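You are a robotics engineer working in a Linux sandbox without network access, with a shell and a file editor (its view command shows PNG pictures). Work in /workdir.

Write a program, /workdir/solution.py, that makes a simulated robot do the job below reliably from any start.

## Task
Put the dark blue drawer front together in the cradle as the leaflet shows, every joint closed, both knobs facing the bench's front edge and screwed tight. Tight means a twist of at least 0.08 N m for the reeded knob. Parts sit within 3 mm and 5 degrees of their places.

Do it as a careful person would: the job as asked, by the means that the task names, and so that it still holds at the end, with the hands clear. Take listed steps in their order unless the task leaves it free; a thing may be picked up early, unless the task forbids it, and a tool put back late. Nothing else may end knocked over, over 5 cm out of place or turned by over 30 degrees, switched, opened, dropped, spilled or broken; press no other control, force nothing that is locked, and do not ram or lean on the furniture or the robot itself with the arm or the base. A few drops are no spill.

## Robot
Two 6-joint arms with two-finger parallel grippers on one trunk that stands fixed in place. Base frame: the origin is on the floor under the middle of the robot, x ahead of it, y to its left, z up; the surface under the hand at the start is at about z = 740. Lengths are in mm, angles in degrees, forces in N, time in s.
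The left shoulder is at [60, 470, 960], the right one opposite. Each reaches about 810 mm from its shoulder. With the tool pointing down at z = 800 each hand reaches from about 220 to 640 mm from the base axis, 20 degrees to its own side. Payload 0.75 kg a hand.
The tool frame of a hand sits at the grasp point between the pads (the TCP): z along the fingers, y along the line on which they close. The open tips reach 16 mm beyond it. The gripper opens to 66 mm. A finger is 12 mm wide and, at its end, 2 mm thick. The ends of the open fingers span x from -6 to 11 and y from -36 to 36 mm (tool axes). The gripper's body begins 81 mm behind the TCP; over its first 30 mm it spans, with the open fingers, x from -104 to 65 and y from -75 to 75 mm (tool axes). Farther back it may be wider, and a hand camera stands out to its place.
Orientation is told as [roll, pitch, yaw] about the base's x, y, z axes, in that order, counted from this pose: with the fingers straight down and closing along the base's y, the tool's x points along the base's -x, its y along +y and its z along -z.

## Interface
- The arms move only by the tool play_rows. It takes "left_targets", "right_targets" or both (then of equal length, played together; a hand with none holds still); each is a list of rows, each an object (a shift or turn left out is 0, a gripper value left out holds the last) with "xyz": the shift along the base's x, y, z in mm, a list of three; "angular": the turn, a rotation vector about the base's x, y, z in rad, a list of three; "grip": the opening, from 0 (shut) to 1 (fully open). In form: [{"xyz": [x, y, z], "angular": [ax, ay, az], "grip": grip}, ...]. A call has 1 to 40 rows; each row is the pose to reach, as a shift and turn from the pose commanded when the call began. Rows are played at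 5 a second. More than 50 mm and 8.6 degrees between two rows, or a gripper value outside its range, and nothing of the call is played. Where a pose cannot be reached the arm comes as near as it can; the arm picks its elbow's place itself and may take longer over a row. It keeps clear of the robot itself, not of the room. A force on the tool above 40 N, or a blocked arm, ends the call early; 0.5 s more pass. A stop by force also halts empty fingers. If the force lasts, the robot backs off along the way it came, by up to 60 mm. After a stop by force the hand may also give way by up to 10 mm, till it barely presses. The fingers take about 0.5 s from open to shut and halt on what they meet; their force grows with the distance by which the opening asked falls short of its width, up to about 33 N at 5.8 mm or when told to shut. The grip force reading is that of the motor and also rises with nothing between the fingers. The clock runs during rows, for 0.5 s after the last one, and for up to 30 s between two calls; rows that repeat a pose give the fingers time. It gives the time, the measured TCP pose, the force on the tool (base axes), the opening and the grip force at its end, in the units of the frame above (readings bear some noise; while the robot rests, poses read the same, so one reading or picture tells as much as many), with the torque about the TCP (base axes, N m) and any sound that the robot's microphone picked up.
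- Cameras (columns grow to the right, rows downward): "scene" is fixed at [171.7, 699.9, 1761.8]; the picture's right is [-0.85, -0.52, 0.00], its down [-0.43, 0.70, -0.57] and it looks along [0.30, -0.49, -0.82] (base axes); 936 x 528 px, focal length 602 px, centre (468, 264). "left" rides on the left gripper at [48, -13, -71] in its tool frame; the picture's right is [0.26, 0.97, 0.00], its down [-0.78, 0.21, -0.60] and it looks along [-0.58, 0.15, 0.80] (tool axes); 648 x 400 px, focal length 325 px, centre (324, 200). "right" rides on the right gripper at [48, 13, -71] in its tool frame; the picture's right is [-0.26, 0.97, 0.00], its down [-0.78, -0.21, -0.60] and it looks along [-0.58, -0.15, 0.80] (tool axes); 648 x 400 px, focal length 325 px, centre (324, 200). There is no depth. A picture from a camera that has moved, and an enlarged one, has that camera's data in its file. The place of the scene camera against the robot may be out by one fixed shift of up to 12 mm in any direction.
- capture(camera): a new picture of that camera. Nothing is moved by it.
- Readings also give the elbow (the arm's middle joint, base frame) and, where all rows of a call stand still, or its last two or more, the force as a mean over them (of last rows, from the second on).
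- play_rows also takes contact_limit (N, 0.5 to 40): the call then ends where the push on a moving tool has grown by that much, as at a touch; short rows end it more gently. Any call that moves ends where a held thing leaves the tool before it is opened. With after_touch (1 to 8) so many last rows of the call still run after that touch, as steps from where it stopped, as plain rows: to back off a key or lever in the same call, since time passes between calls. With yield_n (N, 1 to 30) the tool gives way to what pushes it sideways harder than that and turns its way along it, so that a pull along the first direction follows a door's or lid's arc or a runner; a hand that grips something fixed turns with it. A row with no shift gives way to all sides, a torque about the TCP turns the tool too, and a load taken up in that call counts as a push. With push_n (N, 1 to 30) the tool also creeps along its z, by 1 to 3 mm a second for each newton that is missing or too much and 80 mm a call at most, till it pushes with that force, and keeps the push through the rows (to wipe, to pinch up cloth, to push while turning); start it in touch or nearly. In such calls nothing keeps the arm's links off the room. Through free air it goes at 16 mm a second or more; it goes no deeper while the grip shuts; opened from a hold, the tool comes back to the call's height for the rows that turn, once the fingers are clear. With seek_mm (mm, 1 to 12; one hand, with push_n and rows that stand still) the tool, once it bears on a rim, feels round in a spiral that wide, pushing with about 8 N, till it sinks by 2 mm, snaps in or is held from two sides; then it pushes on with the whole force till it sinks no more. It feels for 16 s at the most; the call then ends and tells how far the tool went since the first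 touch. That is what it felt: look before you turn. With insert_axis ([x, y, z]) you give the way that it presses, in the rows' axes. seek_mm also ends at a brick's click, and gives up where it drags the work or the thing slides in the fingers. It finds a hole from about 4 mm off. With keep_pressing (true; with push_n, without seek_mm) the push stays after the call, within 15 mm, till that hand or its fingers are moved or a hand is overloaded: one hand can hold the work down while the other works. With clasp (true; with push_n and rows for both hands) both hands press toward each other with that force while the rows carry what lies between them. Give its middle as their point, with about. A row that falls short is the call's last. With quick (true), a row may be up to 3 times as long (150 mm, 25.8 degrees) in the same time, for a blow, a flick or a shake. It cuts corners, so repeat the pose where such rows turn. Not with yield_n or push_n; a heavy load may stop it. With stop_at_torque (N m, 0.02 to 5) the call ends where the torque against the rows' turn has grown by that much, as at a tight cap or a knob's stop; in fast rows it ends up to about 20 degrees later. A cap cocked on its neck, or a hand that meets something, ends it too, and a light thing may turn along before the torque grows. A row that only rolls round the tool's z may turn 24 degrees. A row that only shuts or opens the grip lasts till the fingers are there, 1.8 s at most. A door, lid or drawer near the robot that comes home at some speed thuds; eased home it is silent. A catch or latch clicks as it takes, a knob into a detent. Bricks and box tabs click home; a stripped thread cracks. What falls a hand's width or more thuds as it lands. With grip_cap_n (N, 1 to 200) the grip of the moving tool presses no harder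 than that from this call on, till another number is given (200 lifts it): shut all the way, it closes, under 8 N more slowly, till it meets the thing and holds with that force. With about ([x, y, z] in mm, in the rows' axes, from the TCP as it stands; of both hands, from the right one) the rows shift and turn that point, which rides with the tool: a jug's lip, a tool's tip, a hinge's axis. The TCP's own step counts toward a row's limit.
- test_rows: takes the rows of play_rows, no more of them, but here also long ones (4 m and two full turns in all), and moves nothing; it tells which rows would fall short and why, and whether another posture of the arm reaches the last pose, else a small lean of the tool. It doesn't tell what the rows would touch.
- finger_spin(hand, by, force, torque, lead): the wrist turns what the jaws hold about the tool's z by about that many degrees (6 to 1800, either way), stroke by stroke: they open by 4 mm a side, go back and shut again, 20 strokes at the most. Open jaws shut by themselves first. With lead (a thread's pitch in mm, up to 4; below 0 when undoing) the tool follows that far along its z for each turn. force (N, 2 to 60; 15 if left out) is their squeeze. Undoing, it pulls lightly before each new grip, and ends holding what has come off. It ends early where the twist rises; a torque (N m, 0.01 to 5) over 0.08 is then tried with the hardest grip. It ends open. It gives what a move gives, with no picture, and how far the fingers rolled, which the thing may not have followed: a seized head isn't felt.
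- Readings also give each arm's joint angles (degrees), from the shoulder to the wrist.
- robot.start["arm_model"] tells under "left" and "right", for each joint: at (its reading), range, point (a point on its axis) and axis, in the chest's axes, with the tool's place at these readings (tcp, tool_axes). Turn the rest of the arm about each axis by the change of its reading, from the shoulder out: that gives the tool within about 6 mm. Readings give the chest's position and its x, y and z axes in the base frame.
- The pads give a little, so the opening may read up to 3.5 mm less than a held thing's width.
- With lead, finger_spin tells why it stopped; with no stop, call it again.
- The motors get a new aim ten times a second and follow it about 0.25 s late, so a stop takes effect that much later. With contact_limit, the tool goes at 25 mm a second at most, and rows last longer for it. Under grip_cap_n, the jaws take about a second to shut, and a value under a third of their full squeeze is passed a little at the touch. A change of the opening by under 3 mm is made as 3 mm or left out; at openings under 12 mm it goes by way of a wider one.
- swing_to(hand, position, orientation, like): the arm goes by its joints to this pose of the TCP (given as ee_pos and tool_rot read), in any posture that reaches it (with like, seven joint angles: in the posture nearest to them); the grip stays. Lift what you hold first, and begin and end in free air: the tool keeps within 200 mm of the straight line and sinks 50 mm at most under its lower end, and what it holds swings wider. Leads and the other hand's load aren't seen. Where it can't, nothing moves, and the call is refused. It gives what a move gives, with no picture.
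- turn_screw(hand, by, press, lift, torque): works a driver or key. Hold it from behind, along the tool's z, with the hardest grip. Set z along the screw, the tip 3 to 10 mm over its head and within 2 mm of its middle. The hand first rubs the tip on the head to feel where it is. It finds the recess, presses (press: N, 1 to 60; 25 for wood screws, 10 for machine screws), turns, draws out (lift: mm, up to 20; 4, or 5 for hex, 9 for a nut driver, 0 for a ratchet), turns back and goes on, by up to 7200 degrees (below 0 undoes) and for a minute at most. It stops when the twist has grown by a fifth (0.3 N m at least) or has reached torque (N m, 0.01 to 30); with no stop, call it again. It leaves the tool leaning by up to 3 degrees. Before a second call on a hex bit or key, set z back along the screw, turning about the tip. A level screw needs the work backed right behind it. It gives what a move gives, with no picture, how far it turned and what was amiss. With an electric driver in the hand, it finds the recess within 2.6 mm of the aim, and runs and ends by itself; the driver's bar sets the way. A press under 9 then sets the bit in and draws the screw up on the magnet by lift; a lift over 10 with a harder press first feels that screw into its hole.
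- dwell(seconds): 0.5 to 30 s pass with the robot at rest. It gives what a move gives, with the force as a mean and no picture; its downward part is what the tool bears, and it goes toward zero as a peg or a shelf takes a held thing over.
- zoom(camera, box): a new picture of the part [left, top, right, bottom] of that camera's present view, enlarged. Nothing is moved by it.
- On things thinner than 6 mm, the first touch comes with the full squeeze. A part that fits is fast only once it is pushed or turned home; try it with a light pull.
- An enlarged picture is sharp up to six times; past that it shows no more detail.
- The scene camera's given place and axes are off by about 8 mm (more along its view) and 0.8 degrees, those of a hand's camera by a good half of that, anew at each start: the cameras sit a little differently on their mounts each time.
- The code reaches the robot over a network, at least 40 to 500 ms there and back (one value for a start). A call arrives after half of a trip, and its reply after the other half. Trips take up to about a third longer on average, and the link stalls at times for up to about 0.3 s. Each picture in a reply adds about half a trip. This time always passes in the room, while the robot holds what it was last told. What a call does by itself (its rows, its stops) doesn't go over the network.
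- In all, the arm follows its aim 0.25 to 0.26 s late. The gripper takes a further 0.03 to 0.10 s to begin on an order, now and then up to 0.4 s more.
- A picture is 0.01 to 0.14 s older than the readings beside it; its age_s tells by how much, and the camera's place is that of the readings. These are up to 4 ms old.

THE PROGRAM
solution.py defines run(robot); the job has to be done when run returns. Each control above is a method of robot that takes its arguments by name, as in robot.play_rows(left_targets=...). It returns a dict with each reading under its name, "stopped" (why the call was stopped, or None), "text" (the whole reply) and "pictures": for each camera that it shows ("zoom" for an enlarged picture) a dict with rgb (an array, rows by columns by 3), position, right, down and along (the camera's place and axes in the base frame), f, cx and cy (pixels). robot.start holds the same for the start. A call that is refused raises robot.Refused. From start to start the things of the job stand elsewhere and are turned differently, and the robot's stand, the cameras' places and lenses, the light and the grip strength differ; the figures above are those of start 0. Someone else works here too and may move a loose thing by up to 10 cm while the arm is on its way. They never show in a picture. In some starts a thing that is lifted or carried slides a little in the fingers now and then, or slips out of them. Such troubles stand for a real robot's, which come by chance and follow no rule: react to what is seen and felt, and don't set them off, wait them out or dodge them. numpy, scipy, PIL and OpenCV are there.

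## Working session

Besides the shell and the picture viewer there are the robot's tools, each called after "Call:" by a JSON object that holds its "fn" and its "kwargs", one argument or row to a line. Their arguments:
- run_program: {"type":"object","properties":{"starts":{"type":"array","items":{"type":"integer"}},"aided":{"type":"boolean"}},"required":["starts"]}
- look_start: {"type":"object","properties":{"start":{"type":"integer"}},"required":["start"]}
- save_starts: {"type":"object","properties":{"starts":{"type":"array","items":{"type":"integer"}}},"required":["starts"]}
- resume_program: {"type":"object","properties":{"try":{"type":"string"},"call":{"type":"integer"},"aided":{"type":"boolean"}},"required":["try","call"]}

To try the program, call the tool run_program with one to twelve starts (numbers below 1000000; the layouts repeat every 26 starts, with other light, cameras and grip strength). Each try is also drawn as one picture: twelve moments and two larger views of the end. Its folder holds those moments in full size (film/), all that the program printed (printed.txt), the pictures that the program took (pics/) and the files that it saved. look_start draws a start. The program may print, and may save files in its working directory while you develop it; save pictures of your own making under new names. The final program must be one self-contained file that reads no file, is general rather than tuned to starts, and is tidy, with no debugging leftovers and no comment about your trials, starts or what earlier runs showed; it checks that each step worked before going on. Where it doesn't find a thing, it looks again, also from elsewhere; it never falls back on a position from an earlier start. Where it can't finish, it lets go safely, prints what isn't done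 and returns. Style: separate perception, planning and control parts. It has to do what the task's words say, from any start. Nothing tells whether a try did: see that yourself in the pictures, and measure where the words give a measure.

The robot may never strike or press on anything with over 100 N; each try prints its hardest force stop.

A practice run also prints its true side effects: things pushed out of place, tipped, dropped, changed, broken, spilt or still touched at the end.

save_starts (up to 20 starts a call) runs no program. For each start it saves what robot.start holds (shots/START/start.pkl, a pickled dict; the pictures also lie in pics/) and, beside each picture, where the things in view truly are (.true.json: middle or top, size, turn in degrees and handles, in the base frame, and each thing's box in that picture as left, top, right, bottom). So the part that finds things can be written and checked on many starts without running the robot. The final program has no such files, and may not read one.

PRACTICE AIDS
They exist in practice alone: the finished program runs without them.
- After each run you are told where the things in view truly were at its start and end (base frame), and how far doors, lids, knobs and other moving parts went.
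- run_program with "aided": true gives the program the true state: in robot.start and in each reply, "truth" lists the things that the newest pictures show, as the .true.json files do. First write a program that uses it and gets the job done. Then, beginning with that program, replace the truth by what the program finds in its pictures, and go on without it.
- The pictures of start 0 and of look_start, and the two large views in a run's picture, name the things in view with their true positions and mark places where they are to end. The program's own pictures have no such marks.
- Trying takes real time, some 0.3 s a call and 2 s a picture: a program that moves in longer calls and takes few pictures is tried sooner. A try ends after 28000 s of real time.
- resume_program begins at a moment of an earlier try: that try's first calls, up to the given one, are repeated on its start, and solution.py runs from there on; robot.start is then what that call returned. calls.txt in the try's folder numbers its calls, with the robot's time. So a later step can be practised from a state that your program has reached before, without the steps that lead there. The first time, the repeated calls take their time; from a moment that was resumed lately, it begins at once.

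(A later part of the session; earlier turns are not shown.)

```bash
cd /workdir && for d in runs/036_start*; do echo "== $d"; grep -E "SETBACK|LAY|INSPECT|TIGHT|END|!" $d/log.txt | cut -c1-200 | head -30; done
```

```text
== runs/036_start208
[15 32] SETBACK Lost("the upright isn't where it should be") ['take_stock', 'identify', 'expect']
[42 83] LAY panel 20 [ 587.1 -349.2  744. ] cost 1.2
[382 494] LAY panel 20 [ 544.5 -327.3  744. ] cost 5.6
[582 772] TIGHTEN left knob
[676 938] TIGHT True
[689 965] INSPECT [] [] 0.5 [-0.2 -1.  -0.7] [ 0.1 -1.2  0.3] [ 0.2 -1.5 -1.2] [-0.3 -1.6  0. ] [-0.1 -0.8 -0.7] [-0.3 -1.6 -1.9] [ 0.5 -1.5 -0. ] [-0.2 -2.3 -1.9]
[723 1027] TIGHTEN right knob
[809 1170] TIGHT False
[827 1193] TIGHT False
[845 1215] TIGHT False
[864 1239] TIGHT False
[879 1257] TIGHT True
[891 1281] INSPECT [] [] 0.1 [-0.3  0.4 -1.4] [-0.1  0.4 -1.1] [-0.5  0.1  0. ] [-0.3  0.3  0.1] [-0.3  2.  -0.9] [-0.7  0.2 -0.7] [0.1 0.2 0. ] [-0.7  1.2 -0.8] [-1.2  0.6 -0.6]
[894 1293] END The drawer front is done.
== runs/036_start210
[26 44] LAY panel 14 [447.2 541.7 744. ] cost 1.1
[99 126] SETBACK Setback("the bottom rail won't go in") ['fill', 'deliver', 'insert', 'fit', 'enter']
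[476 576] TIGHTEN right knob
[564 714] TIGHT True
[577 737] INSPECT [] [] 0.2 [-0.9  0.4  0.8] [-0.3  1.1 -0.2] [-1.5  0.4  1.3] [-0.3  1.   0.8] [-0.5  1.7 -0.7] [-0.6 -0.4 -0. ] [-0.2  1.9  0.4] [-1.3  1.4 -0.2]
[611 784] TIGHTEN left knob
[681 907] TIGHT False
[698 925] TIGHT False
[713 941] TIGHT True
[725 966] INSPECT [] [] 0.5 [-0.7 -1.   0.4] [-0.4 -1.   1.3] [-0. -1. -0.] [-0.5 -0.8  0.4] [-0.6 -0.4  0. ] [-0.5 -3.1 -0.9] [-0.5 -1.2  0.5] [-0.7 -2.8 -0.6] [-0.7 -1.9 -1. ]
[729 978] END The drawer front is done.
== runs/036_start212
[392 514] TIGHTEN right knob
[499 682] TIGHT False
[515 700] TIGHT True
[528 726] INSPECT [] [] 0.3 [-0.6  0.2  0.3] [-0.2  0.8  0.1] [0.5 0.8 1.3] [-0.4  1.   0.6] [-0.7  0.1 -1. ] [ 0.1  0.6 -0.6] [-0.3  1.2  0.5] [-0.4  1.5 -1.2]
[572 784] TIGHTEN left knob
[648 914] TIGHT False
[667 936] TIGHT False
[684 955] TIGHT True
[696 981] INSPECT [] [] 0.3 [-0.7 -1.   0.9] [-0.7 -0.9  0.8] [-0.4 -1.1  0.5] [-0.7 -0.6  1.1] [-0.7 -0.6  0. ] [-0.5 -1.5  0. ] [-0.3 -1.4  0.4] [-0.9 -0.7 -0.5] [-0.9 -1.2 -0.2]
[700 994] END The drawer front is done.
== runs/036_start215
[47 94]   ! play_rows stopped in row 1 (left hand): the held thing left the tool; the commanded pose is now the measured one | stopped in row 1 (left hand): the held thing left the tool; the commanded
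[47 94] SETBACK Lost("the rail isn't where it should be") ['fill', 'deliver', 'insert', 'travel', 'follow']
[445 572] TIGHTEN left knob
[540 707] TIGHT False
[560 729] TIGHT False
[577 748] TIGHT False
[590 762] TIGHT True
[602 785] INSPECT [] [] 0.4 [-0.3 -1.1 -0.3] [-0.3 -1.4  0.3] [-0.6 -1.5 -0.7] [-0.6 -1.5  0.2] [-0.4 -2.4 -0.8] [-0.7 -1.9 -1.3] [-0.4 -1.4  0.4] [-1.  -2.9 -1. ]
[638 852] TIGHTEN right knob
[710 982] TIGHT False
[727 1001] TIGHT False
[748 1024] TIGHT True
[760 1048] INSPECT [] [] 1.5 [-0.  -0.6 -0.9] [-0.3 -1.  -0.3] [-0.5 -0.7 -0.4] [-0.8 -1.2  0.3] [-0.6 -1.2 -1.2] [-1.  -1.6 -0.7] [-1.5 -1.6  0.3] [-1.4 -1.1 -1.1] [-1.2 -0.5 -0.7]
[763 1060] END The drawer front is done.
== runs/036_start217
[419 521] TIGHTEN left knob
[505 665] TIGHT True
[518 691] INSPECT [] [] 0.5 [-0.7 -0.9 -0.3] [-0.4 -0.8  0.3] [-0.1 -0.6 -0.6] [-0.5 -0.2  0.3] [-0.4  1.2 -0.5] [-0.7 -0.1 -2.2] [-0.5 -1.   0.4] [-0.  -1.7 -1.5]
[527 703] LAY knob 66 [328.4  -4.3 740. ] cost 1.0
[574 767] TIGHTEN right knob
[663 898] TIGHT False
[681 917] TIGHT False
[703 940] TIGHT True
[716 965] INSPECT [] [] 0.1 [-0.2 -0.7 -0.9] [ 0.3 -0.9 -0.6] [ 0.1 -0.7  0. ] [ 0.1 -0.9 -0. ] [-0.2  1.6 -1.2] [-0.5 -1.8 -1.4] [ 0.1 -1.1 -0.2] [-0.3 -1.7 -1.8] [-0.3 -1.2 -1. ]
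[719 974] END The drawer front is done.
== runs/036_start219
[27 66]   ! play_rows stopped in row 5 (left hand): the held thing left the tool; the commanded pose is now the measured one | stopped in row 5 (left hand): the held thing left the tool; the commanded
[27 66] SETBACK Lost("the rail isn't where it should be") ['fill', 'deliver', 'insert', 'travel', 'follow']
[138 248] LAY panel 11 [361.4 652.3 744. ] cost 1.2
[500 880] TIGHTEN left knob
[615 1093] TIGHT False
[624 1106] TIGHT True
[637 1136] INSPECT [] [] 0.0 [ 0.6 -0.  -0.7] [ 0.5 -0.6 -0.3] [ 0.2 -0.9 -1.1] [-0.1 -0.8 -0.4] [ 0.5 -0.7 -1.4] [ 0.4  0.2 -1.5] [-0.  -1.2 -0.5] [ 0.4 -1.  -1.7]
[692 1238] TIGHTEN right knob
[788 1417] TIGHT False
[806 1444] TIGHT False
[828 1476] TIGHT True
[840 1503] INSPECT [] [] 0.6 [-0.1 -0.1 -0.3] [ 0.3  0.2 -0.6] [-0.   0.3  1.1] [-0.1  0.2  0.4] [ 0.2  0.5 -1.6] [-0.  -0.1 -0.2] [ 0.6  0.5 -0.1] [ 0.   0.7 -1.6] [-0.6  0.3 -1.1]
[843 1516] END The drawer front is done.
== runs/036_start221
[49 79] SETBACK Lost("the upright isn't where it should be") ['fill', 'pick', 'close_on', 'find', 'expect']
[417 596] TIGHTEN right knob
[477 724] TIGHT True
[489 749] INSPECT [] [] 1.2 [-0.1  0.6 -0.2] [-0.3  0.6 -0.1] [-0.9  0.9  0. ] [-1.2  0.2 -0.1] [-0.5  0.1 -0.5] [-0.8  0.3 -0.8] [-1.2  1.1  0.6] [-1.3  0.8 -0.5]
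[522 802] TIGHTEN left knob
[616 1011] TIGHT True
[628 1032] INSPECT [] [] 1.0 [-0.4 -0.1 -0.3] [-0.6  0.2  0.9] [-0.7  0.3 -1. ] [-0.6 -0.4 -0.2] [-0.8 -1.  -1.4] [-0.7 -0.6 -1.5] [-1.   0.6  0.8] [-0.6 -1.1 -2.1] [-0.7  0.3 -1.3]
[631 1044] END The drawer front is done.
== runs/036_start225
[370 517] TIGHTEN left knob
[451 666] TIGHT True
[463 690] INSPECT [] [] 0.9 [-0.3 -1.1 -0.7] [-0.4 -1.4  0.1] [-0.4 -1.4 -0.8] [-0.7 -1.5 -0.2] [-0.7 -0.1 -0.6] [-0.7 -1.  -1. ] [-0.9 -2.   0.5] [-0.9 -1.4 -1.4]
[528 773] TIGHTEN right knob
[584 891] TIGHT False
[602 913] TIGHT False
[618 933] TIGHT False
[633 951] TIGHT False
[642 961] TIGHT True
[655 989] INSPECT [] [] 0.7 [ 0.3 -0.3 -0.9] [ 0.7 -0.7 -0.5] [-0.5 -0.7 -0. ] [-0.1 -1.3  0.5] [-0.   0.7 -0.9] [-0.7 -1.3 -0.8] [-0.7 -1.5 -0.2] [-1.3 -0.7 -1.4] [-1.2 -0.8 -1.3]
[658 1001] END The drawer front is done.
== runs/036_start226
[176 235] LAY panel 47 [430.1 616.9 744. ] cost 1.2
[423 546] TIGHTEN left knob
[495 674] TIGHT True
[507 696] INSPECT [] [] 0.1 [ 0.1 -1.3 -0.4] [ 0.8 -1.2  0.4] [ 0.1 -0.7 -0.7] [-0.9 -0.6  0.1] [ 0.2 -0.2 -1. ] [ 0.1 -0.8 -1.9] [-0.1 -1.8 -0.4] [ 0.  -1.6 -2.1]
[539 746] TIGHTEN right knob
[623 877] TIGHT False
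[640 898] TIGHT False
[662 922] TIGHT False
[672 933] TIGHT True
[684 954] INSPECT [] [] 0.8 [-0.1  0.7  0.1] [0. 1. 0.] [0.8 1.  0.6] [0.  0.2 0.6] [ 0.1  2.5 -0.3] [ 0.4  0.6 -0.7] [ 0.8  1.2 -0.2] [-0.3  1.7 -0.8] [-0.1  2.5 -1.4]
[687 965] END The drawer front is done.
== runs/036_start228
[70 114] LAY knob 52 [ 619.8 -419.2  740. ] cost 1.2
[417 664] TIGHTEN right knob
[499 822] TIGHT False
[508 834] TIGHT True
[521 861] INSPECT [] [] 0.9 [ 0.3  0.4 -1.1] [-0.5  0.5  0.8] [ 0.9 -0.1 -1.9] [-0.7  0.1 -0.6] [-0.1 -0.2 -0.6] [ 0.6 -0.9 -1.8] [ 0.9 -0.1 -0.1] [ 0.2  1.4 -0.7]
[571 944] TIGHTEN left knob
[668 1127] TIGHT True
[680 1156] INSPECT [] [] 0.8 [ 0.3 -0.7  0.1] [ 1.4 -1.4  2.4] [-0.  -0.9 -0. ] [-0.2 -1.3  0.8] [ 0.6 -0.1  0.3] [ 0.1 -3.4 -0.8] [ 0.8 -2.   0.7] [-0.4 -1.  -0.4] [-0.4 -2.5 -0.4]
[684 1174] END The drawer front is done.
== runs/036_start229
[483 674] TIGHTEN left knob
[551 816] TIGHT True
[563 842] INSPECT [] [] 1.2 [-0.1 -0.7 -0. ] [ 1.2 -1.  -0.1] [ 0.1 -0.9 -0.4] [-0.2 -1.  -0. ] [ 0.7  0.2 -1. ] [ 0.3 -1.4 -1.1] [ 1.2 -1.4 -0.4] [ 0.3 -2.8 -1.6]
[607 916] TIGHTEN right knob
[695 1064] TIGHT False
[714 1088] TIGHT False
[731 1110] TIGHT False
[754 1138] TIGHT False
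[763 1149] TIGHT True
[775 1173] INSPECT [] [] 0.3 [-0.6  0.5 -0.8] [-0.2  1.  -0.9] [-0.4  0.6  1.1] [-0.4  0.4  0.3] [-0.4  3.  -1.1] [-0.7  0.2 -0.4] [0.3 0.7 0.8] [-0.5  1.3 -0.5] [-0.8  1.7 -0.3]
[779 1186] END The drawer front is done.
== runs/036_start231
[26 50] LAY panel 51 [ 418.3 -473.5  744. ] cost 0.8
[459 700] TIGHTEN right knob
[546 846] TIGHT False
[562 866] TIGHT False
[578 886] TIGHT False
[586 896] TIGHT True
[598 921] INSPECT [] [] 0.3 [-0.3  0.9  0.2] [-0.2  1.1  0.6] [0.4 1.2 0.4] [-0.4  1.  -0.1] [-0.2  1.3 -1.1] [-0.3 -0.5 -0.8] [ 0.3  1.5 -0.4] [-0.6  0.  -0.6]
[636 981] TIGHTEN left knob
[725 1128] TIGHT False
[746 1153] TIGHT True
[758 1182] INSPECT [] [] 1.6 [-0.5 -0.9  0.2] [-0.6 -1.  -0. ] [-0.7 -0.3  1.1] [-1.  -0.1 -0.2] [-1.   0.  -0.6] [-1.  -2.  -0.5] [-1.6 -1.   0.6] [-1.  -1.8 -0.6] [-1.1 -1.4 -0.5]
[762 1196] END The drawer front is done.
```

View /workdir/runs/036_start219/film.png

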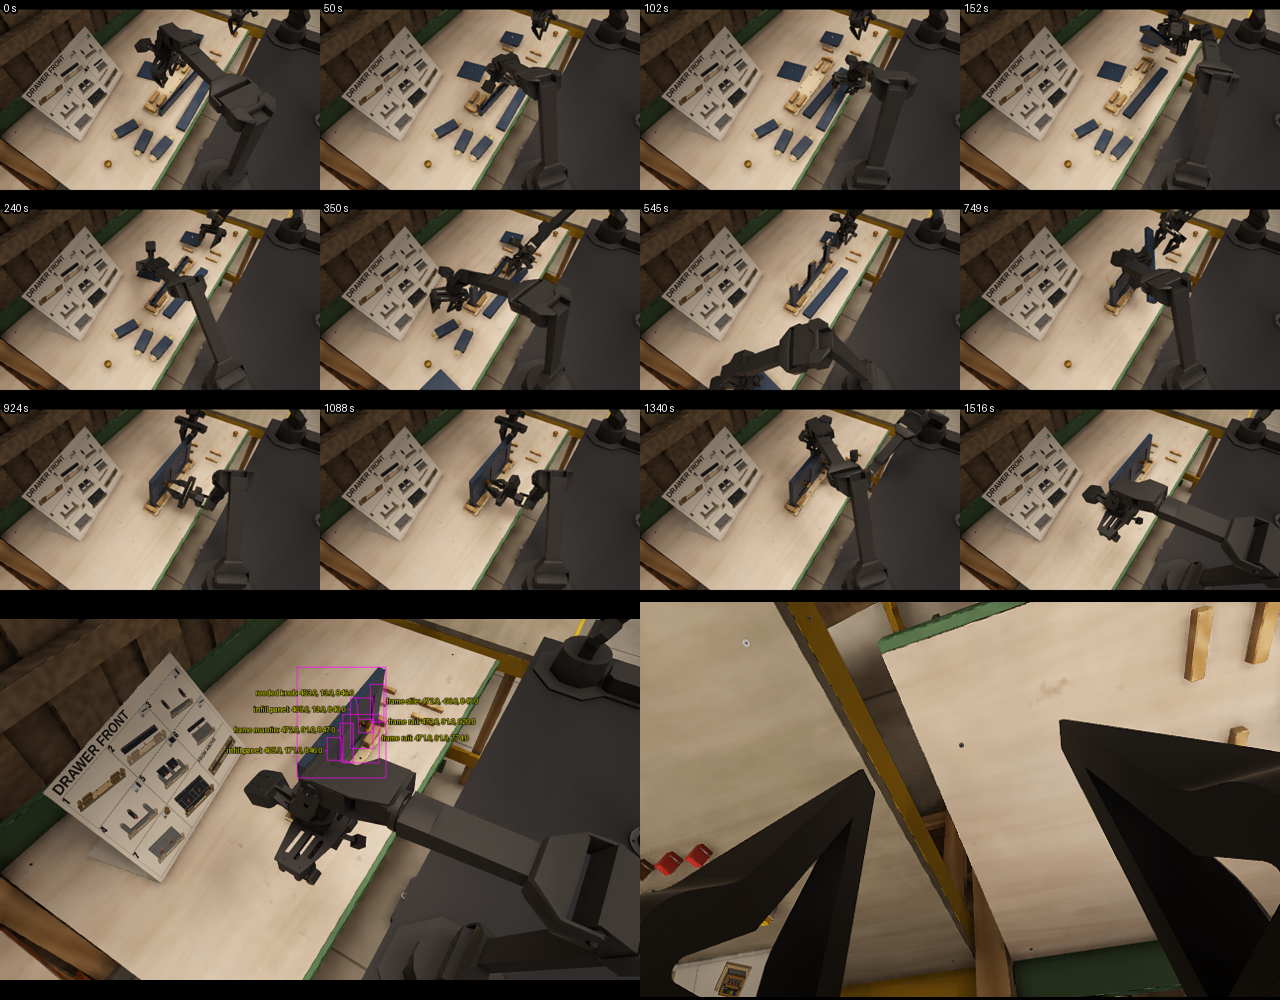

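```bash
cd /workdir && cat dev/a_geom.py dev/b_parts.py
```

```text
"""Puts a frame-and-panel drawer front together in its cradle and screws both knobs on.

The file has five parts: geometry, the models of things and robot, perception, planning and
control. Lengths are in mm and angles in radians; a pose is a 4 x 4 matrix.
"""
import os

os.environ.setdefault("OPENBLAS_NUM_THREADS", "1")

import contextlib
import functools
import itertools

import cv2
import numpy as np
from scipy.spatial import ConvexHull
from scipy.spatial.distance import cdist

cv2.setNumThreads(1)

# ======================================================================================
# Geometry
# ======================================================================================

DEG = np.pi / 180
EX, EY, EZ = np.eye(3)


def unit(v):
    v = np.asarray(v, float)
    return v / np.linalg.norm(v, axis=-1, keepdims=True)


def cross(a, b):
    a, b = np.asarray(a), np.asarray(b)
    i, j = [1, 2, 0], [2, 0, 1]
    return a[..., i] * b[..., j] - a[..., j] * b[..., i]


def rot_x(a):
    c, s = np.cos(a), np.sin(a)
    return np.array([[1, 0, 0], [0, c, -s], [0, s, c]])


def rot_y(a):
    c, s = np.cos(a), np.sin(a)
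    return np.array([[c, 0, s], [0, 1, 0], [-s, 0, c]])


def rot_z(a):
    c, s = np.cos(a), np.sin(a)
    return np.array([[c, -s, 0], [s, c, 0], [0, 0, 1]])


def rotation(vector):
    return cv2.Rodrigues(np.array(vector, float))[0]


def rotation_vector(R):
    if np.trace(R) < -0.9:
        return cv2.Rodrigues(np.array(R))[0].ravel()
    v = np.array([R[2, 1] - R[1, 2], R[0, 2] - R[2, 0], R[1, 0] - R[0, 1]]) / 2
    sine = np.linalg.norm(v)
    return v if sine < 1e-9 else v * np.arctan2(sine, (np.trace(R) - 1) / 2) / sine


def pose(R=None, p=(0, 0, 0)):
    T = np.eye(4)
    if R is not None:
        T[:3, :3] = R
    T[:3, 3] = p
    return T


def inverse(T):
    return pose(T[:3, :3].T, -T[:3, :3].T @ T[:3, 3])


def apply(T, points):
    return np.asarray(points) @ T[:3, :3].T + T[:3, 3]


def shifted(T, by):
    """The pose T, shifted along the axes that it is given in."""
    return pose(T[:3, :3], T[:3, 3] + by)


def axes_from(z, y):
    """The rotation with this z axis whose y axis is nearest to y."""
    z = unit(z)
    x = unit(cross(y, z))
    return np.array([x, cross(z, x), z]).T


def gap(A, B):
    """The distance and the angle between two poses."""
    cosine = (np.trace(A[:3, :3].T @ B[:3, :3]) - 1) / 2
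    return np.linalg.norm(A[:3, 3] - B[:3, 3]), np.arccos(np.clip(cosine, -1, 1))


def blend(A, B, t):
    turn = rotation(t * rotation_vector(B[:3, :3] @ A[:3, :3].T))
    return pose(turn @ A[:3, :3], A[:3, 3] + t * (B[:3, 3] - A[:3, 3]))


def best_fit(points, targets, weights):
    """The rigid move that brings some points nearest to their targets."""
    a, b = (np.average(p, 0, weights) for p in (points, targets))
    U, _, V = np.linalg.svd(((targets - b).T * weights) @ (points - a))
    R = U @ np.diag([1, 1, np.linalg.det(U @ V)]) @ V
    return pose(R, b - R @ a)


def twists(T):
    """Columns: the twists (turn, shift of the origin) of turning about and shifting along T's axes."""
    R, p = T[:3, :3], T[:3, 3]
    J = np.zeros((6, 6))
    J[:3, :3] = J[3:, 3:] = R
    J[3:, :3] = cross(p, R.T).T
    return J


class Solid:
    """A convex body: the hull of some points, with the material that it shows."""

    def __init__(self, points, material, creases=()):
        self.points, self.material = np.asarray(points, float), material
        hull = ConvexHull(self.points)
        _, first, face = np.unique(np.round(hull.equations, 5) + 0.0, axis=0, return_index=True,
                                   return_inverse=True)
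        face = face.ravel()
        self.planes = hull.equations[first]
        self.edges = np.array([(*np.delete(corners, k), face[t], face[other])
                               for t, corners in enumerate(hull.simplices)
                               for k, other in enumerate(hull.neighbors[t]) if face[t] < face[other]])
        self.creases = creases
        self.centre = (self.points.min(0) + self.points.max(0)) / 2
        self.radius = np.linalg.norm(self.points - self.centre, axis=1).max()


def box(size, centre=(0, 0, 0), material=None, bevel=0.0):
    """A box with bevelled edges; its creases run along the middles of the bevels."""
    half, centre = np.array(size) / 2, np.array(centre, float)
    signs = np.array(list(itertools.product((-1, 1), repeat=3)))
    if not bevel:
        return Solid(signs * half + centre, material)
    points = np.vstack([signs * (half - bevel * (1 - axis)) for axis in np.eye(3)]) + centre
    creases = []
    for (a, b, c), s, t in itertools.product(((EX, EY, EZ), (EY, EZ, EX), (EZ, EX, EY)), (-1, 1), (-1, 1)):
        middle = centre + (s * b + t * c) * (half - bevel / 2)
        reach = a * (half - bevel)
        creases.append((middle - reach, middle + reach, s * b, t * c))
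    return Solid(points, material, creases)


def turned(profile, material, sides=24, rims=()):
    """A body of revolution from (radius, height) pairs, its top toward -x; the pairs numbered in rims are creases."""
    def ring(radius, height, phase):
        a = (np.arange(sides) + phase) * 2 * np.pi / sides
        return np.c_[np.full(sides, -height), radius * np.cos(a), radius * np.sin(a)]

    slopes = unit(np.diff([*profile, (0, profile[-1][1])], axis=0))
    creases = [crease for k in rims for crease in zip(ring(*profile[k], 0), ring(*profile[k], 1),
                                                      *(ring(up, -out, 0.5) for out, up in slopes[k - 1:k + 1]))]
    return Solid(np.vstack([ring(*pair, 0) for pair in profile]), material, creases)


class Shape:
    """Solids that move together. The first `sharp` of them are exact enough to be measured by."""

    def __init__(self, solids, sharp=None):
        self.solids = solids
        self.points = np.vstack([s.points for s in solids])
        rows = []
        for k, s in enumerate(solids[:sharp]):
            for i, j, a, b in s.edges:
                rows.append(np.r_[s.points[i], s.points[j], s.planes[a, :3], s.planes[b, :3], k, 0])
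            rows += [np.r_[np.concatenate(crease), k, 1] for crease in s.creases]
        rows = np.array(rows).reshape(-1, 14)
        self.starts, self.ends, self.normal_a, self.normal_b = np.split(rows[:, :12], 4, axis=1)
        self.owner, self.is_crease = rows[:, 12].astype(int), rows[:, 13] > 0
        self.glossy = solids[0].material == PAINT


# ======================================================================================
# Models: the robot
# ======================================================================================

SIDE = {"left": -1, "right": 1}
UPPER_ARM, ELBOW_OFFSET, FOREARM, HAND_LENGTH = 305.85, 11.23 * DEG, 300.0, 199.7
TOOL_DOWN = np.diag([-1.0, 1.0, -1.0])
FULL_OPENING, HARDEST_GRIP = 66.0, 200


def other(hand):
    return "left" if hand == "right" else "right"


def shoulder(hand):
    return np.array([60.0, -470.0 * SIDE[hand], 960.0])


class Posture:
    """An arm at the joint angles q: its elbow, wrist, tool pose and joint axes."""

    def __init__(self, hand, q):
        s = SIDE[hand]
        heading = rot_z(s * q[0])
        upper = heading @ rot_y(q[1] + ELBOW_OFFSET)
        fore = heading @ rot_y(q[1] + q[2])
        rolled = fore @ rot_z(s * q[3])
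        tool = rolled @ rot_y(q[4]) @ rot_z(s * q[5])
        self.hand, self.q, self.shoulder = hand, q, shoulder(hand)
        self.elbow = self.shoulder + UPPER_ARM * upper[:, 2]
        self.wrist = self.elbow + FOREARM * fore[:, 2]
        self.tool = pose(tool, self.wrist + HAND_LENGTH * tool[:, 2])
        self.upper_frame, self.fore_frame = pose(upper, self.shoulder), pose(rolled, self.elbow)
        self.axes = np.array([s * EZ, heading[:, 1], heading[:, 1], s * fore[:, 2], rolled[:, 1], s * tool[:, 2]])
        self.pivots = np.array([self.shoulder, self.shoulder, self.elbow, self.wrist, self.wrist, self.wrist])

    def twists(self):
        return np.hstack([self.axes, cross(self.pivots, self.axes)]).T

    def weight_torques(self, load=0.0, load_at=(0, 0, 0)):
        """What the arm's weight and a load (kg, at a point in tool axes) ask of each joint, in N m."""
        masses = ((0.8, (self.shoulder + self.elbow) / 2, 2),
                  (0.75, 0.45 * self.elbow + 0.55 * self.wrist, 3),
                  (0.75, apply(self.tool, (-8, 0, -120)), 6),
                  (load, apply(self.tool, load_at), 6))
        torques = np.zeros(6)
        for mass, centre, joints in masses:
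            torques[:joints] -= 9.81e-3 * mass * cross(self.axes, centre - self.pivots)[:joints, 2]
        return torques


def joint_angles(hand, tool):
    """The joint angles for a tool pose, elbow up and wrist unflipped; None if it is too far."""
    s = SIDE[hand]
    w = tool[:3, 3] - HAND_LENGTH * tool[:3, 2] - shoulder(hand)
    d = np.sqrt(w @ w)
    if not 60 < d < UPPER_ARM + FOREARM - 0.01:
        return None
    heading = np.arctan2(w[1], w[0])
    lift = (np.arctan2(np.hypot(w[0], w[1]), w[2]) - ELBOW_OFFSET
            - np.arccos((UPPER_ARM ** 2 + d * d - FOREARM ** 2) / (2 * UPPER_ARM * d)))
    bend = np.arccos((d * d - UPPER_ARM ** 2 - FOREARM ** 2) / (2 * UPPER_ARM * FOREARM)) + ELBOW_OFFSET
    M = (rot_z(heading) @ rot_y(lift + bend)).T @ tool[:3, :3]
    return np.array([s * heading, lift, bend, s * np.arctan2(M[1, 2], M[0, 2]),
                     np.arccos(min(1.0, max(-1.0, M[2, 2]))), s * np.arctan2(M[2, 1], -M[2, 0])])


def tool_reading(reply, hand):
    roll, pitch, yaw = np.array(reply[hand + "_tool_rot"]) * DEG
    return pose(rot_z(yaw) @ rot_y(pitch) @ rot_x(roll) @ TOOL_DOWN, reply[hand + "_ee_pos"])


def camera_reading(picture):
    return pose(axes_from(picture["along"], picture["down"]), picture["position"])


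def nominal_mount(hand):
    """Where the hand's camera should sit in tool axes."""
    s = SIDE[hand]
    return pose(axes_from((-0.5761, -0.1529 * s, 0.803), (-0.7761, -0.206 * s, -0.596)), (47.8, 13.0 * s, -71.0))


# ======================================================================================
# Models: what things look like
# ======================================================================================

PAINT, WOOD, PLY, BENCH, BRASS, STEEL, ROBOT, GREEN, UNKNOWN = range(9)


def contrast_table():
    """Weights of the relative change in brightness, warmth and green on passing from one material to another."""
    table = np.zeros((9, 9, 3))
    pairs = {(PAINT, BENCH): (0.37, 0.58, 0.1), (PAINT, PLY): (0.38, 0.71, 0.14), (PAINT, WOOD): (0.2, 1.0, 0.22),
             (PAINT, BRASS): (0.06, 0.72, 0.64), (PAINT, STEEL): (0.36, 1.23, 0.35), (PAINT, GREEN): (0.33, 0.46, 0.81),
             (PAINT, ROBOT): (0.16, 2.07, 0.37), (PAINT, UNKNOWN): (0.27, 0.84, 0.42),
             (WOOD, BENCH): (-0.08, -1.82, -1.1), (WOOD, PLY): (0.13, -2.09, 0.36), (PLY, BENCH): (-0.67, -3.47, -2.05),
             (BRASS, BENCH): (-0.04, -0.97, 0), (BRASS, PLY): (0, -1.0, 0), (STEEL, PLY): (0.4, 1.0, 0),
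             (ROBOT, BENCH): (0.5, 0, 0), (ROBOT, PLY): (0.5, 0.1, 0), (ROBOT, WOOD): (0.41, 1.23, 0.27),
             (ROBOT, BRASS): (-0.04, 1.59, -1.22), (ROBOT, UNKNOWN): (0.5, 0, 0)}
    for (a, b), weights in pairs.items():
        table[a, b], table[b, a] = weights, -np.array(weights)
    return table


CONTRAST = contrast_table()


# ======================================================================================
# Models: the parts. Their axes are those of the finished front: x to its back, y to the left, z up.
# ======================================================================================

BENCH_Z, BENCH_FRONT = 740.0, 270.0
PLATE, RAIL_HEIGHT, UPRIGHT_HEIGHT, TENON, GROOVE = 12.0, 45.0, 100.0, 20.0, 10.0
STILE_Y, PANEL_Y, STUD, THREAD, PITCH, KNOB_WIDTH = 157.5, 78.75, 12.0, 5.0, 0.8, 30.0
HALF_TURN_X, HALF_TURN_Y, HALF_TURN_Z = (pose(np.diag(2 * axis - 1)) for axis in np.eye(3))
FACE_UP, FACE_DOWN, TOPPLED = rot_y(np.pi / 2), rot_y(-np.pi / 2), rot_y(13 * DEG)


class Kind:
    """A kind of thing: its shape, its mass in kg, the turns that leave it the same and the attitudes it can rest in."""

    def __init__(self, name, solids, mass=0.0, symmetries=(), rests=(FACE_UP,)):
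        self.name, self.shape, self.mass, self.rests = name, Shape(solids), mass, rests
        self.symmetries = [np.eye(4), *symmetries]
        self.blocks = [(s.centre, np.ptp(s.points, axis=0) / 2) for s in solids]
        self.probes = np.vstack([surface_points(*block) for block in self.blocks])


def surface_points(centre, half, spacing=24):
    """Points all over a box."""
    ticks = [np.linspace(-h, h, int(2 * h / spacing) + 2) for h in half]
    grid = np.array(list(itertools.product(*ticks)))
    return centre + grid[(np.abs(grid) >= half - 1e-9).any(1)]


def upright(name, low, high, symmetries):
    """A stile or muntin whose tenons reach from y = low to high. A stile's groove is on its +y side."""
    tenons = [box((7.8, high - low, TENON + 4), (0, (low + high) / 2, s * 58), WOOD, 1.2) for s in (-1, 1)]
    body = box((20, 45, UPRIGHT_HEIGHT), material=PAINT, bevel=1.2)
    return Kind(name, [body] + tenons, 0.055, symmetries, (FACE_UP, FACE_DOWN))


def cradle_solids():
    solids = [box((80, 410, PLATE), (0, 0, PLATE / 2), PLY, 1.8)]
    for s in (-1, 1):
        solids.append(box((60.5, 19.6, 26), (0, s * 190.4, 21), WOOD, 1.8))
        solids += [box((20, 70, 26), (t * 20.5, s * 125, 21), WOOD, 1.8) for t in (-1, 1)]
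    return solids


RAIL = Kind("rail", [box((20, 360, RAIL_HEIGHT), material=PAINT, bevel=1.2)], 0.17, [HALF_TURN_Z],
            (FACE_UP, FACE_DOWN, np.eye(3), rot_x(np.pi)))
STILE = upright("stile", -15.5, 12.5, [HALF_TURN_Y])
MUNTIN = upright("muntin", -12.5, 12.5, [HALF_TURN_X, HALF_TURN_Y, HALF_TURN_Z])
PANEL = Kind("panel", [box((8, 130, 118), material=PAINT, bevel=1.1), turned([(2.5, 4), (2.5, 4 + STUD)], STEEL, 12)],
             0.075, [HALF_TURN_X])
KNOB = Kind("knob", [turned([(6.5, 14.5), (13.5, 16), (15.3, 19), (15.3, 24.8), (12.2, 28.9)], BRASS, rims=(3, 4)),
                     turned([(11, 0), (11, 3), (6.5, 5)], BRASS), turned([(6.5, 5), (6.5, 14.5)], BRASS)],
            0.04, [pose(rot_x(turn * DEG)) for turn in range(30, 360, 30)], (FACE_UP, FACE_UP, TOPPLED, FACE_DOWN))
CRADLE = Kind("cradle", cradle_solids())
SHEET, SHEET_LEAN = np.array([420.0, 297.0]), rot_y(28 * DEG)
LEAFLET = Kind("leaflet", [box((190, *(SHEET + (30, 30))), (79, 0, SHEET[1] / 2))])
BENCH_TOP = Shape([box((700, 1900, 30), (BENCH_FRONT + 365, 0, BENCH_Z - 15), BENCH),
                   box((15, 1900, 30), (BENCH_FRONT + 7.5, 0, BENCH_Z - 15), GREEN)], 0)


# ======================================================================================
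# Models: the robot's body
# ======================================================================================


def finger_shape(side):
    """A finger in tool axes, shut. Only its blade is exact."""
    def section(back, thickness):
        return [(x, side * y, 16 - back) for x in (-1.5 - 0.35 * back, 8.5 + 0.211 * back)
                for y in (0.095 * back, thickness)]

    blade = section(0, 1.26) + section(44.1, 19.43) + section(64, 25.36)
    bulge = [(16.8 + 10.65 * np.cos(a), side * y, -50.1 + 10.65 * np.sin(a))
             for a in np.arange(-90, 60, 20) * DEG for y in (6.3 - np.sin(a), 25.1)]
    bulge += [(x, side * y, -35.7) for x in (0, 19) for y in (4.9, 22.1)] + [(0, side * 25.1, -60.8)]
    return Shape([Solid(blade, ROBOT), Solid(bulge, ROBOT), box((40, 35, 28), (0, side * 24.5, -67), ROBOT)], 1)


def finger_probes(side):
    """Points on the outline of a finger."""
    return np.array([(x, side * y, 16 - back) for back in (0, 8, 18, 30, 44, 58, 70)
                     for x in (-1.5 - 0.37 * back, 3.5, 8.5 + (0.22 if back < 50 else 0.3) * back)
                     for y in (0.095 * back, min(2 + 0.41 * back, 30))])


def hand_spheres(hand):
    """Rows of centre (tool axes) and radius that cover a hand behind its fingers."""
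    y = 13 * SIDE[hand]
    return np.array([(0, k * 27, -88, 24) for k in range(-2, 3)]
                    + [(0, 0, z, 42) for z in (-125, -155, -185)]
                    + [(-84, 0, -110, 29), (-52, 0, -120, 24), (54, y, -79, 15), (34, y, -88, 11)], float)


PAD_SPOT = pose(None, (3.5, 0, 8))
FINGERS = {side: finger_shape(side) for side in (-1, 1)}
FINGER_PROBES = {side: finger_probes(side) for side in (-1, 1)}
HAND_SPHERES = {hand: hand_spheres(hand) for hand in SIDE}
HAND_BODY = Shape([box((46, 156, 30), (0, 0, -93), ROBOT), box((76, 96, 140), (0, 0, -165), ROBOT),
                   box((84, 52, 62), (-72, 0, -113), ROBOT), box((46, 50, 18), (44, 0, -89), ROBOT)], 0)
FOREARM_BODY = Shape([box((90, 104, 400), (0, 0, 130), ROBOT)], 0)
UPPER_ARM_BODY = Shape([box((110, 100, 400), (-30, 0, 140), ROBOT)], 0)
PLATFORM = (np.array([-80, 0, 415.0]), np.array([255, 700, 415.0]))
ROBOT_BASE = Shape([box(2 * PLATFORM[1], PLATFORM[0], ROBOT)]
                   + [box((170, 170, 180), shoulder(hand) - 50 * EZ, ROBOT) for hand in SIDE], 0)
```

```bash
cd /workdir && cat dev/h_drive.py dev/i_hands.py
```

```text
# ======================================================================================
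# Control: driving the soft arms
# ======================================================================================


class Drive:
    """Turns wanted joint readings into commands. It learns the arm's sag and friction as it goes.

    Rows count from a commanded pose that the robot doesn't tell, so that is estimated too.
    """

    STIFFNESS = np.array([43, 265, 227, 10.4, 37, 10.4])
    SMALLEST_MOVE = np.array([0.03, 0.03, 0.04, 0.1, 0.08, 0.12]) * DEG

    def __init__(self, hand, q):
        self.hand, self.q, self.load = hand, q, (0.0, np.zeros(3))
        self.sag = np.array([0.23, 0.07, 0.75, 0.4]) * DEG
        self.friction = np.array([0.19, 1.0, 0.45, 0.18, 0.27, 0.21]) * DEG
        self.cov = np.diag(np.r_[np.zeros(6), np.array([0.05, 0.04, 0.4, 0.4]) * DEG, 0.15 * self.friction] ** 2)
        self.forget_aim(q)

    def forget_aim(self, q):
        """Takes the command to be the one that would leave the arm at q."""
        self.q, self.way = q, np.zeros(6)
        self.aim = self.command(q, self.way)
        self.cov[:6, :] = self.cov[:, :6] = 0
        self.cov[:6, :6] = np.diag(np.r_[np.full(3, 2 * DEG), np.full(3, 12)] ** 2)
        self.learn(q)

    def droop(self, q):
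        posture = Posture(self.hand, q)
        own = posture.weight_torques()
        return np.r_[0, self.sag, 0] * own + (posture.weight_torques(*self.load) - own) / self.STIFFNESS

    def command(self, q, way):
        return Posture(self.hand, q - self.droop(q) + self.friction * way).tool

    def commands(self, path):
        """The poses to command for a path of joint readings, pushing each joint the way it has to go."""
        poses, rest, way = [], self.q, np.zeros(6)
        for q in path:
            moves = np.abs(q - rest) > self.SMALLEST_MOVE
            way, rest = np.where(moves, np.sign(q - rest), way), np.where(moves, q, rest)
            poses.append(self.command(q, way))
        self.way = way
        return poses

    def lead(self, q, force, point):
        """How far beyond q the joints must be sent to press with a force (N) at a point."""
        return Posture(self.hand, q).twists().T @ np.r_[cross(point, force), force] / 1000 / self.STIFFNESS

    def learn(self, q):
        """Takes in where the joints came to rest in free air."""
        aimed = joint_angles(self.hand, self.aim)
        travel, self.q = np.abs(q - self.q).max(), q
        if aimed is None:
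            return
        self.cov[:6, :6] += np.diag(np.r_[np.full(3, 0.1 * DEG), np.full(3, 0.3)] ** 2) * (1 + 6 * min(travel, 0.5))
        posture = Posture(self.hand, aimed)
        errors = twists(posture.tool)
        errors[3:, 3:] = np.eye(3)
        rates = np.c_[np.linalg.lstsq(posture.twists(), errors, rcond=1e-6)[0],
                      np.diag(posture.weight_torques())[:, 1:5], -np.diag(self.way)]
        noise = np.where(self.way != 0, 0.06 * DEG, 0.7 * self.friction)
        gain = self.cov @ rates.T @ np.linalg.inv(rates @ self.cov @ rates.T + np.diag(noise ** 2))
        step = gain @ (q - aimed - self.droop(q) + self.friction * self.way)
        self.cov = self.cov - gain @ rates @ self.cov
        self.aim = pose(self.aim[:3, :3] @ rotation(step[:3]), self.aim[:3, 3] + step[3:6])
        self.sag, self.friction = self.sag + step[6:10], np.maximum(self.friction + step[10:], 0.05 * DEG)


class Arms:
    """The robot's two arms: plays paths of joint readings and keeps the latest readings."""

    ROW_SHIFT, ROW_TURN, ROW_ROLL, ROWS, CALL_TURN = 49.0, 8.4 * DEG, 23 * DEG, 40, 140 * DEG
    SHORT = "out of reach"

    def __init__(self, robot):
        self.robot = robot
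        self.take(robot.start)
        self.drives = {hand: Drive(hand, self.q[hand]) for hand in SIDE}

    def take(self, reply):
        self.reply = reply
        self.q = {hand: joint_angles(hand, tool_reading(reply, hand)) for hand in SIDE}
        for hand, q in self.q.items():
            if q is None:
                self.q[hand] = np.delete(reply[hand + "_joint angles"], 2) * DEG
        self.opening = {hand: reply[hand + "_grip_width"] for hand in SIDE}
        return reply

    def follow(self, paths, openings=None, free=True, **options):
        """Plays a path for each hand named; returns why it was stopped, or None."""
        stopped = self.play({hand: self.drives[hand].commands(path) for hand, path in paths.items()},
                            openings, **options)
        if free and not stopped:
            for hand in paths:
                self.drives[hand].learn(self.q[hand])
        return stopped

    def play(self, commands, openings=None, **options):
        """Commands a list of poses for each hand named, in rows that are short enough."""
        count = max(map(len, commands.values()))
        steps = [{hand: self.drives[hand].aim for hand in commands}]
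        for k in range(count):
            last, step = steps[-1], {hand: poses[min(k, len(poses) - 1)] for hand, poses in commands.items()}
            size = max(np.max(np.divide(gap(last[hand], step[hand]), (self.ROW_SHIFT, self.ROW_TURN)))
                       for hand in step)
            pieces = int(size) + 1
            steps += [{hand: blend(last[hand], step[hand], n / pieces) for hand in step}
                      for n in range(1, pieces + 1)]
        del steps[0]
        while steps:
            chunk = list(itertools.takewhile(
                lambda step: all(gap(self.drives[hand].aim, step[hand])[1] < self.CALL_TURN for hand in step),
                steps[:self.ROWS]))
            del steps[:len(chunk)]
            rows = {hand + "_targets": [self._row(hand, step[hand], (openings or {}).get(hand)) for step in chunk]
                    for hand in commands}
            stopped = self._call(chunk[-1], **rows, **options)
            if stopped:
                return stopped
        return None

    def twist(self, hand, moves, squeeze):
        """Makes some moves, each an opening and then an angle of the last joint; returns why it stopped, or None."""
        drive, rows, rolled = self.drives[hand], [], 0.0
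        start = joint_angles(hand, drive.aim)[5]
        for opening, angle in moves:
            goal = SIDE[hand] * (angle - start)
            rows += [{"angular": (roll * drive.aim[:3, 2]).tolist(), "grip": opening / FULL_OPENING}
                     for roll in np.linspace(rolled, goal, int(abs(goal - rolled) / self.ROW_ROLL) + 2)]
            rolled = goal
        stopped = self._call({hand: drive.aim @ pose(rot_z(rolled))}, **{hand + "_targets": rows}, grip_cap_n=squeeze)
        drive.q = self.q[hand]
        return stopped

    def torque(self, hand):
        """The twist that a hand bears about its tool's z, clockwise, in N m."""
        return -np.dot(self.reply[hand + "_wrist_torque"], tool_reading(self.reply, hand)[:3, 2])

    def _call(self, aims, **arguments):
        """Plays rows that end at the aims. A stop leaves both arms commanded to stay where they are."""
        reply = self.take(self.robot.play_rows(**arguments))
        stopped = reply["stopped"] or (self.SHORT if self.SHORT in reply["text"] else None)
        for hand, drive in self.drives.items():
            drive.aim = aims.get(hand, drive.aim)
            if reply["stopped"] or stopped and hand in aims:
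                drive.forget_aim(self.q[hand])
        return stopped

    def _row(self, hand, target, opening):
        aim = self.drives[hand].aim
        row = {"xyz": (target[:3, 3] - aim[:3, 3]).tolist(),
               "angular": rotation_vector(target[:3, :3] @ aim[:3, :3].T).tolist()}
        if opening is not None:
            row["grip"] = float(np.clip(opening / FULL_OPENING, 0, 1))
        return row


# ======================================================================================
# Control: moving and looking
# ======================================================================================


class Setback(Exception):
    """Something didn't go as planned."""


class Lost(Setback):
    """A part isn't where it was taken to be."""

    def __init__(self, thing):
        super().__init__(f"the {thing.family} isn't where it should be")
        self.thing = thing


class Hands:
    """Moves the arms through the scene and keeps the scene up to date."""

    def __init__(self, robot):
        self.robot, self.arms, self.scene = robot, Arms(robot), Scene(robot.start)
        self.lenses = {camera: Picture(raw) for camera, raw in robot.start["pictures"].items()}
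        self.leaflet = self.bare = self.steadying = None
        self.room = Room(np.mean([tool_reading(robot.start, hand)[1, 3] for hand in SIDE]))
        self.sync()

    def sync(self):
        self.scene.read(self.arms.q, self.arms.opening)
        for hand, drive in self.arms.drives.items():
            drive.load = self.scene.load(hand)

    def arm(self, hand):
        """The arm as it truly stands."""
        scene, thing = self.scene, self.scene.held(hand)
        tool, values = scene.tools[hand], scene.belief.values
        cargo = (thing.kind, values[thing.name]) if thing else ()
        return Arm(hand, tool.q + tool.slack(values, tool.torques), values[hand][10:], scene.opening[hand], *cargo)

    def space(self):
        things = {thing: self.scene.pose(thing) for thing in self.scene.things if not thing.holder}
        for thing in self.scene.loose():
            sunk = BENCH_Z - apply(things[thing], thing.kind.shape.points)[:, 2].min()
            things[thing] = shifted(things[thing], max(sunk, 0) * EZ)
        return Workspace(things, [self.arm(hand) for hand in SIDE], self.room)

    def grips(self, hand):
        """Whether the fingers' opening bears out that the hand holds something."""
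        thing = self.scene.held(hand)
        return bool(thing) and self.scene.opening[hand] > max(thing.grasp.width - 5, 1.2)

    # Moves

    def follow(self, paths, opening=None, **options):
        """Plays paths of joint readings. A stop is a setback, unless the arm only falls a little short of the end."""
        stopped = self.arms.follow(paths, dict.fromkeys(paths, opening), **options)
        self.sync()
        for hand in paths:
            if self.scene.held(hand) and not self.grips(hand):
                raise Lost(self.scene.held(hand))
        left = max(np.abs(path[-1] - self.arms.q[hand]).max() for hand, path in paths.items())
        if stopped and not (stopped == Arms.SHORT and left < 5 * DEG):
            raise Setback(f"the arm was stopped: {stopped}")

    def travel(self, goal, opening=None):
        """Takes an arm through free air to a posture, with the other one out of its way."""
        if not goal:
            raise Setback("a pose is out of reach")
        hand = goal.hand
        busy = self.scene.held(other(hand)) or self.steadying == other(hand)
        for margin in [AT_WORK + 3] if busy else [IN_TRANSIT, AT_WORK]:
            arm, space = self.arm(hand), self.space()
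            arm = arm.holding(max(arm.opening, opening or 0), arm.kind, arm.hold)
            spare = np.minimum(space.with_arms().clearance(arm.at(goal.q)), margin)
            route = (space.clearance(arm.at(goal.q)) >= spare).all() and space.route(arm, goal.q)
            if route:
                slack = arm.q - self.arms.q[hand]
                path = [q - slack for q in joint_path(arm.q, route, 38 if arm.kind else 50)]
                return self.follow({hand: path}, opening)
            if margin is IN_TRANSIT:
                self.park(other(hand))
        raise Setback(f"there is no way for the {hand} arm")

    def park(self, hand):
        arm = self.arm(hand)
        goal = arm.reaching(pose(TOOL_DOWN, (300, shoulder(hand)[1], 1030)))
        if np.abs(goal.q - arm.q).max() < 3 * DEG:
            return
        route = self.space().route(arm, goal.q)
        if not route:
            raise Setback(f"the {hand} arm can't get clear")
        self.follow({hand: [q - arm.q + self.arms.q[hand] for q in joint_path(arm.q, route, 50)]})

    def line(self, hand, tools, stride):
        """Joint readings along straight lines through some tool poses."""
        path, start = [], self.scene.tool(hand)
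        for end in tools:
            distance, angle = gap(start, end)
            count = int(max(distance, 200 * angle) / stride) + 1
            path += [self.scene.readings_for(hand, blend(start, end, k / count)) for k in range(1, count + 1)]
            start = end
        if any(q is None for q in path) or np.abs(np.diff([self.arms.q[hand]] + path, axis=0)).max() > 30 * DEG:
            raise Setback(f"the {hand} arm can't reach")
        return path

    def glide(self, hand, *tools, stride=12, **options):
        self.follow({hand: self.line(hand, tools, stride)}, **options)

    def settle(self, hand, tool, points, tolerance, ways=(), tries=5):
        """Brings some points (in tool axes) to within a tolerance of a tool pose; along `ways`, thrice that."""
        weights = np.eye(3) - sum(np.outer(way, way) for way in ways) * 2 / 3
        for attempt in range(tries):
            miss = np.linalg.norm((apply(self.scene.tool(hand), points) - apply(tool, points)) @ weights, axis=1).max()
            if miss < tolerance * (1 + 0.2 * attempt):
                return
            self.glide(hand, tool)

    def press(self, hand, tool, force, stride=6):
        """Goes toward a pose in touch with something, and presses there with a force."""
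        path = self.line(hand, [tool], stride)
        lead = self.arms.drives[hand].lead(path[-1], force, tool[:3, 3])
        self.follow({hand: path + [path[-1] + lead]}, free=False)

    def ease(self, hand):
        """Takes the push off the arm where it stands."""
        self.arms.drives[hand].q = self.arms.q[hand]
        self.follow({hand: [self.arms.q[hand]]}, free=False)

    def grip(self, hand, opening):
        """Opens or shuts the fingers. A stop by force halts them, so they are then told once more."""
        for _ in range(2):
            if not self.arms.play({hand: [self.arms.drives[hand].aim] * 2}, {hand: opening}, grip_cap_n=HARDEST_GRIP):
                break
        self.sync()

    # Looks

    def view(self, camera, focus=None, lasting=False):
        """A new view; it is enlarged to the points in focus if they are small in it."""
        if focus is not None:
            lens = self.lenses[camera]
            pixels, depth = lens.pixels(self.scene.belief.pose(self.scene.camera(camera)), focus)
            size = lens.size * max((np.ptp(pixels, axis=0) + 90 * lens.f / abs(depth.mean())) / lens.size).clip(0.2, 1)
            corner = np.clip((pixels.min(0) + pixels.max(0) - size) / 2, 0, lens.size - size)
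            if size[0] < 0.75 * lens.size[0]:
                raw = self.robot.zoom(camera=camera, box=np.r_[corner, corner + size].astype(int).tolist())
                return self.scene.view(camera, raw["pictures"]["zoom"], True, lasting)
        return self.scene.view(camera, self.robot.capture(camera=camera)["pictures"][camera], False, lasting)

    def expect(self, views, thing):
        """Takes in some views, which must show a thing about where it is taken to be."""
        before = self.scene.pose(thing)
        if self.scene.track(views, [thing]):
            raise Lost(thing)
        if gap(before, self.scene.pose(thing))[1] > (65 if thing.holder or thing.placed else 25) * DEG:
            raise Setback(f"the {thing.family} is turned otherwise than it seemed to be")

    def hidden_share(self, arm, eye, points):
        """The share of some points that a camera on this arm, in another posture, wouldn't see."""
        scene = self.scene
        tools = {**scene.tools, arm.hand: ToolFrame(arm.hand, arm.hand + " play",
                                                    arm.q - self.arm(arm.hand).q + self.arms.q[arm.hand], 0)}
        placed = [(scene.belief.pose(frame), shape) for frame, shape in scene.bodies() + scene.robot_bodies(tools)]
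        depth = first_hits(eye, points - eye, placed)[0]
        camera = arm.tool @ scene.belief.values[arm.hand + " camera"]
        lens = self.lenses[arm.hand]
        pixels, ahead = lens.pixels(camera, points)
        return np.mean((depth < 1 - 6 / np.linalg.norm(points - eye, axis=1)) | ~lens.shows(pixels, 10) | (ahead < 0))

    def viewpoint(self, hand, points, avoid=(), **wishes):
        space, mount = self.space(), self.scene.belief.values[hand + " camera"]
        return viewpoint(space.with_arms(*space.arms, *avoid), self.arm(hand), mount, points,
                         lambda arm, eye: self.hidden_share(arm, eye, points), **wishes)

    def lookout(self, hand, x, y, turn):
        """The arm over a spot of its half of the bench, or as near to that as it comes from its own side."""
        axes = rot_z(turn * SIDE[hand]) @ rot_y(12 * DEG) @ TOOL_DOWN
        tools = (pose(axes, (x, self.room.middle - SIDE[hand] * (y + more), 1030)) for more in range(0, 150, 25))
        return next(filter(None, map(self.arm(hand).reaching, tools)), None)

    def survey(self):
        """Looks over the whole bench with all three cameras, till everything is found."""
        scene, views = self.scene, []
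        for attempt, stops in enumerate((((330, 470), (330, 300), (330, 150)), ((280, 220), (400, 400)),
                                         ((420, 170), (280, 520)))):
            for x, y in stops:
                goals = {hand: goal for hand in SIDE if (goal := self.lookout(hand, x, y, 0.3 * attempt))}
                if scene.things:
                    for goal in goals.values():
                        self.travel(goal, None if scene.held(goal.hand) else FULL_OPENING)
                else:
                    self.follow({hand: joint_path(self.arms.q[hand], [goal.q], 50) for hand, goal in goals.items()})
                views += [self.view(camera, lasting=True) for camera in ["scene"] * (y != 300) + list(SIDE)]
            tied = scene.survey(views)
            if not scene.missing():
                break
            if len(tied) < len(views) / 2:
                scene.start_over()
        for view, thing in itertools.product(tied, scene.loose("rail") + scene.loose("upright")):
            if not thing.identified:
                scene.read_grooves(view, thing)
        bench = scene.bench_map(tied)
        self.bare = bench.bare(apply(scene.pose(t), t.kind.probes) for t in scene.loose() if t.kind is not PANEL)
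        scene.forget_views()
        if scene.missing():
            raise Setback("not found: " + ", ".join(scene.missing()))
        if self.leaflet is None:
            self.leaflet = bench.leaflet()
            used = np.vstack([apply(scene.pose(thing), thing.kind.probes) for thing in scene.things])
            self.room = Room(scene.pose(scene.cradle)[1, 3], self.leaflet, used)

    def is_bare(self, points):
        """Whether the bench under some points was seen to be empty."""
        cells = BenchMap.cells(points)
        return bool((cells >= 0).all() and (cells < self.bare.shape).all() and self.bare[cells[:, 0], cells[:, 1]].all()
                    and points[:, 0].min() > BENCH_FRONT + 5)

    def identify(self):
        """Looks at the narrow faces of rails and uprights till it is known which is which and where the grooves are."""
        scene, tried = self.scene, []
        while unseen := scene.identify():
            def order(face):
                return tried.count(face), (scene.pose(face[0])[:3, :3] @ scene.narrow_face(*face)[0]) @ (1, 0, -2)

            thing, side = face = min(unseen, key=order)
            if tried.count(face) > 1:
                raise Setback(f"the groove of the {thing.family} can't be made out")
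            tried.append(face)
            T, (normal, points) = scene.pose(thing), scene.narrow_face(thing, side)
            normal, points = T[:3, :3] @ normal, apply(T, points[::16, 3:12:2].reshape(-1, 3))
            hands = sorted((hand for hand in SIDE if not scene.held(hand)), key=lambda hand: SIDE[hand] * T[1, 3])
            goals = (self.viewpoint(hand, points, facing=unit(normal + 0.5 * EZ),
                                    suits=lambda way: abs(way @ T[:3, 0]) < 1.45 * way @ normal) for hand in hands)
            goal = next(filter(None, goals), None)
            if goal:
                self.travel(goal, FULL_OPENING)
                view = self.view(goal.hand)
                self.expect([view], thing)
                for part in scene.loose("rail") + scene.loose("upright"):
                    if not part.identified:
                        scene.read_grooves(view, part)
```

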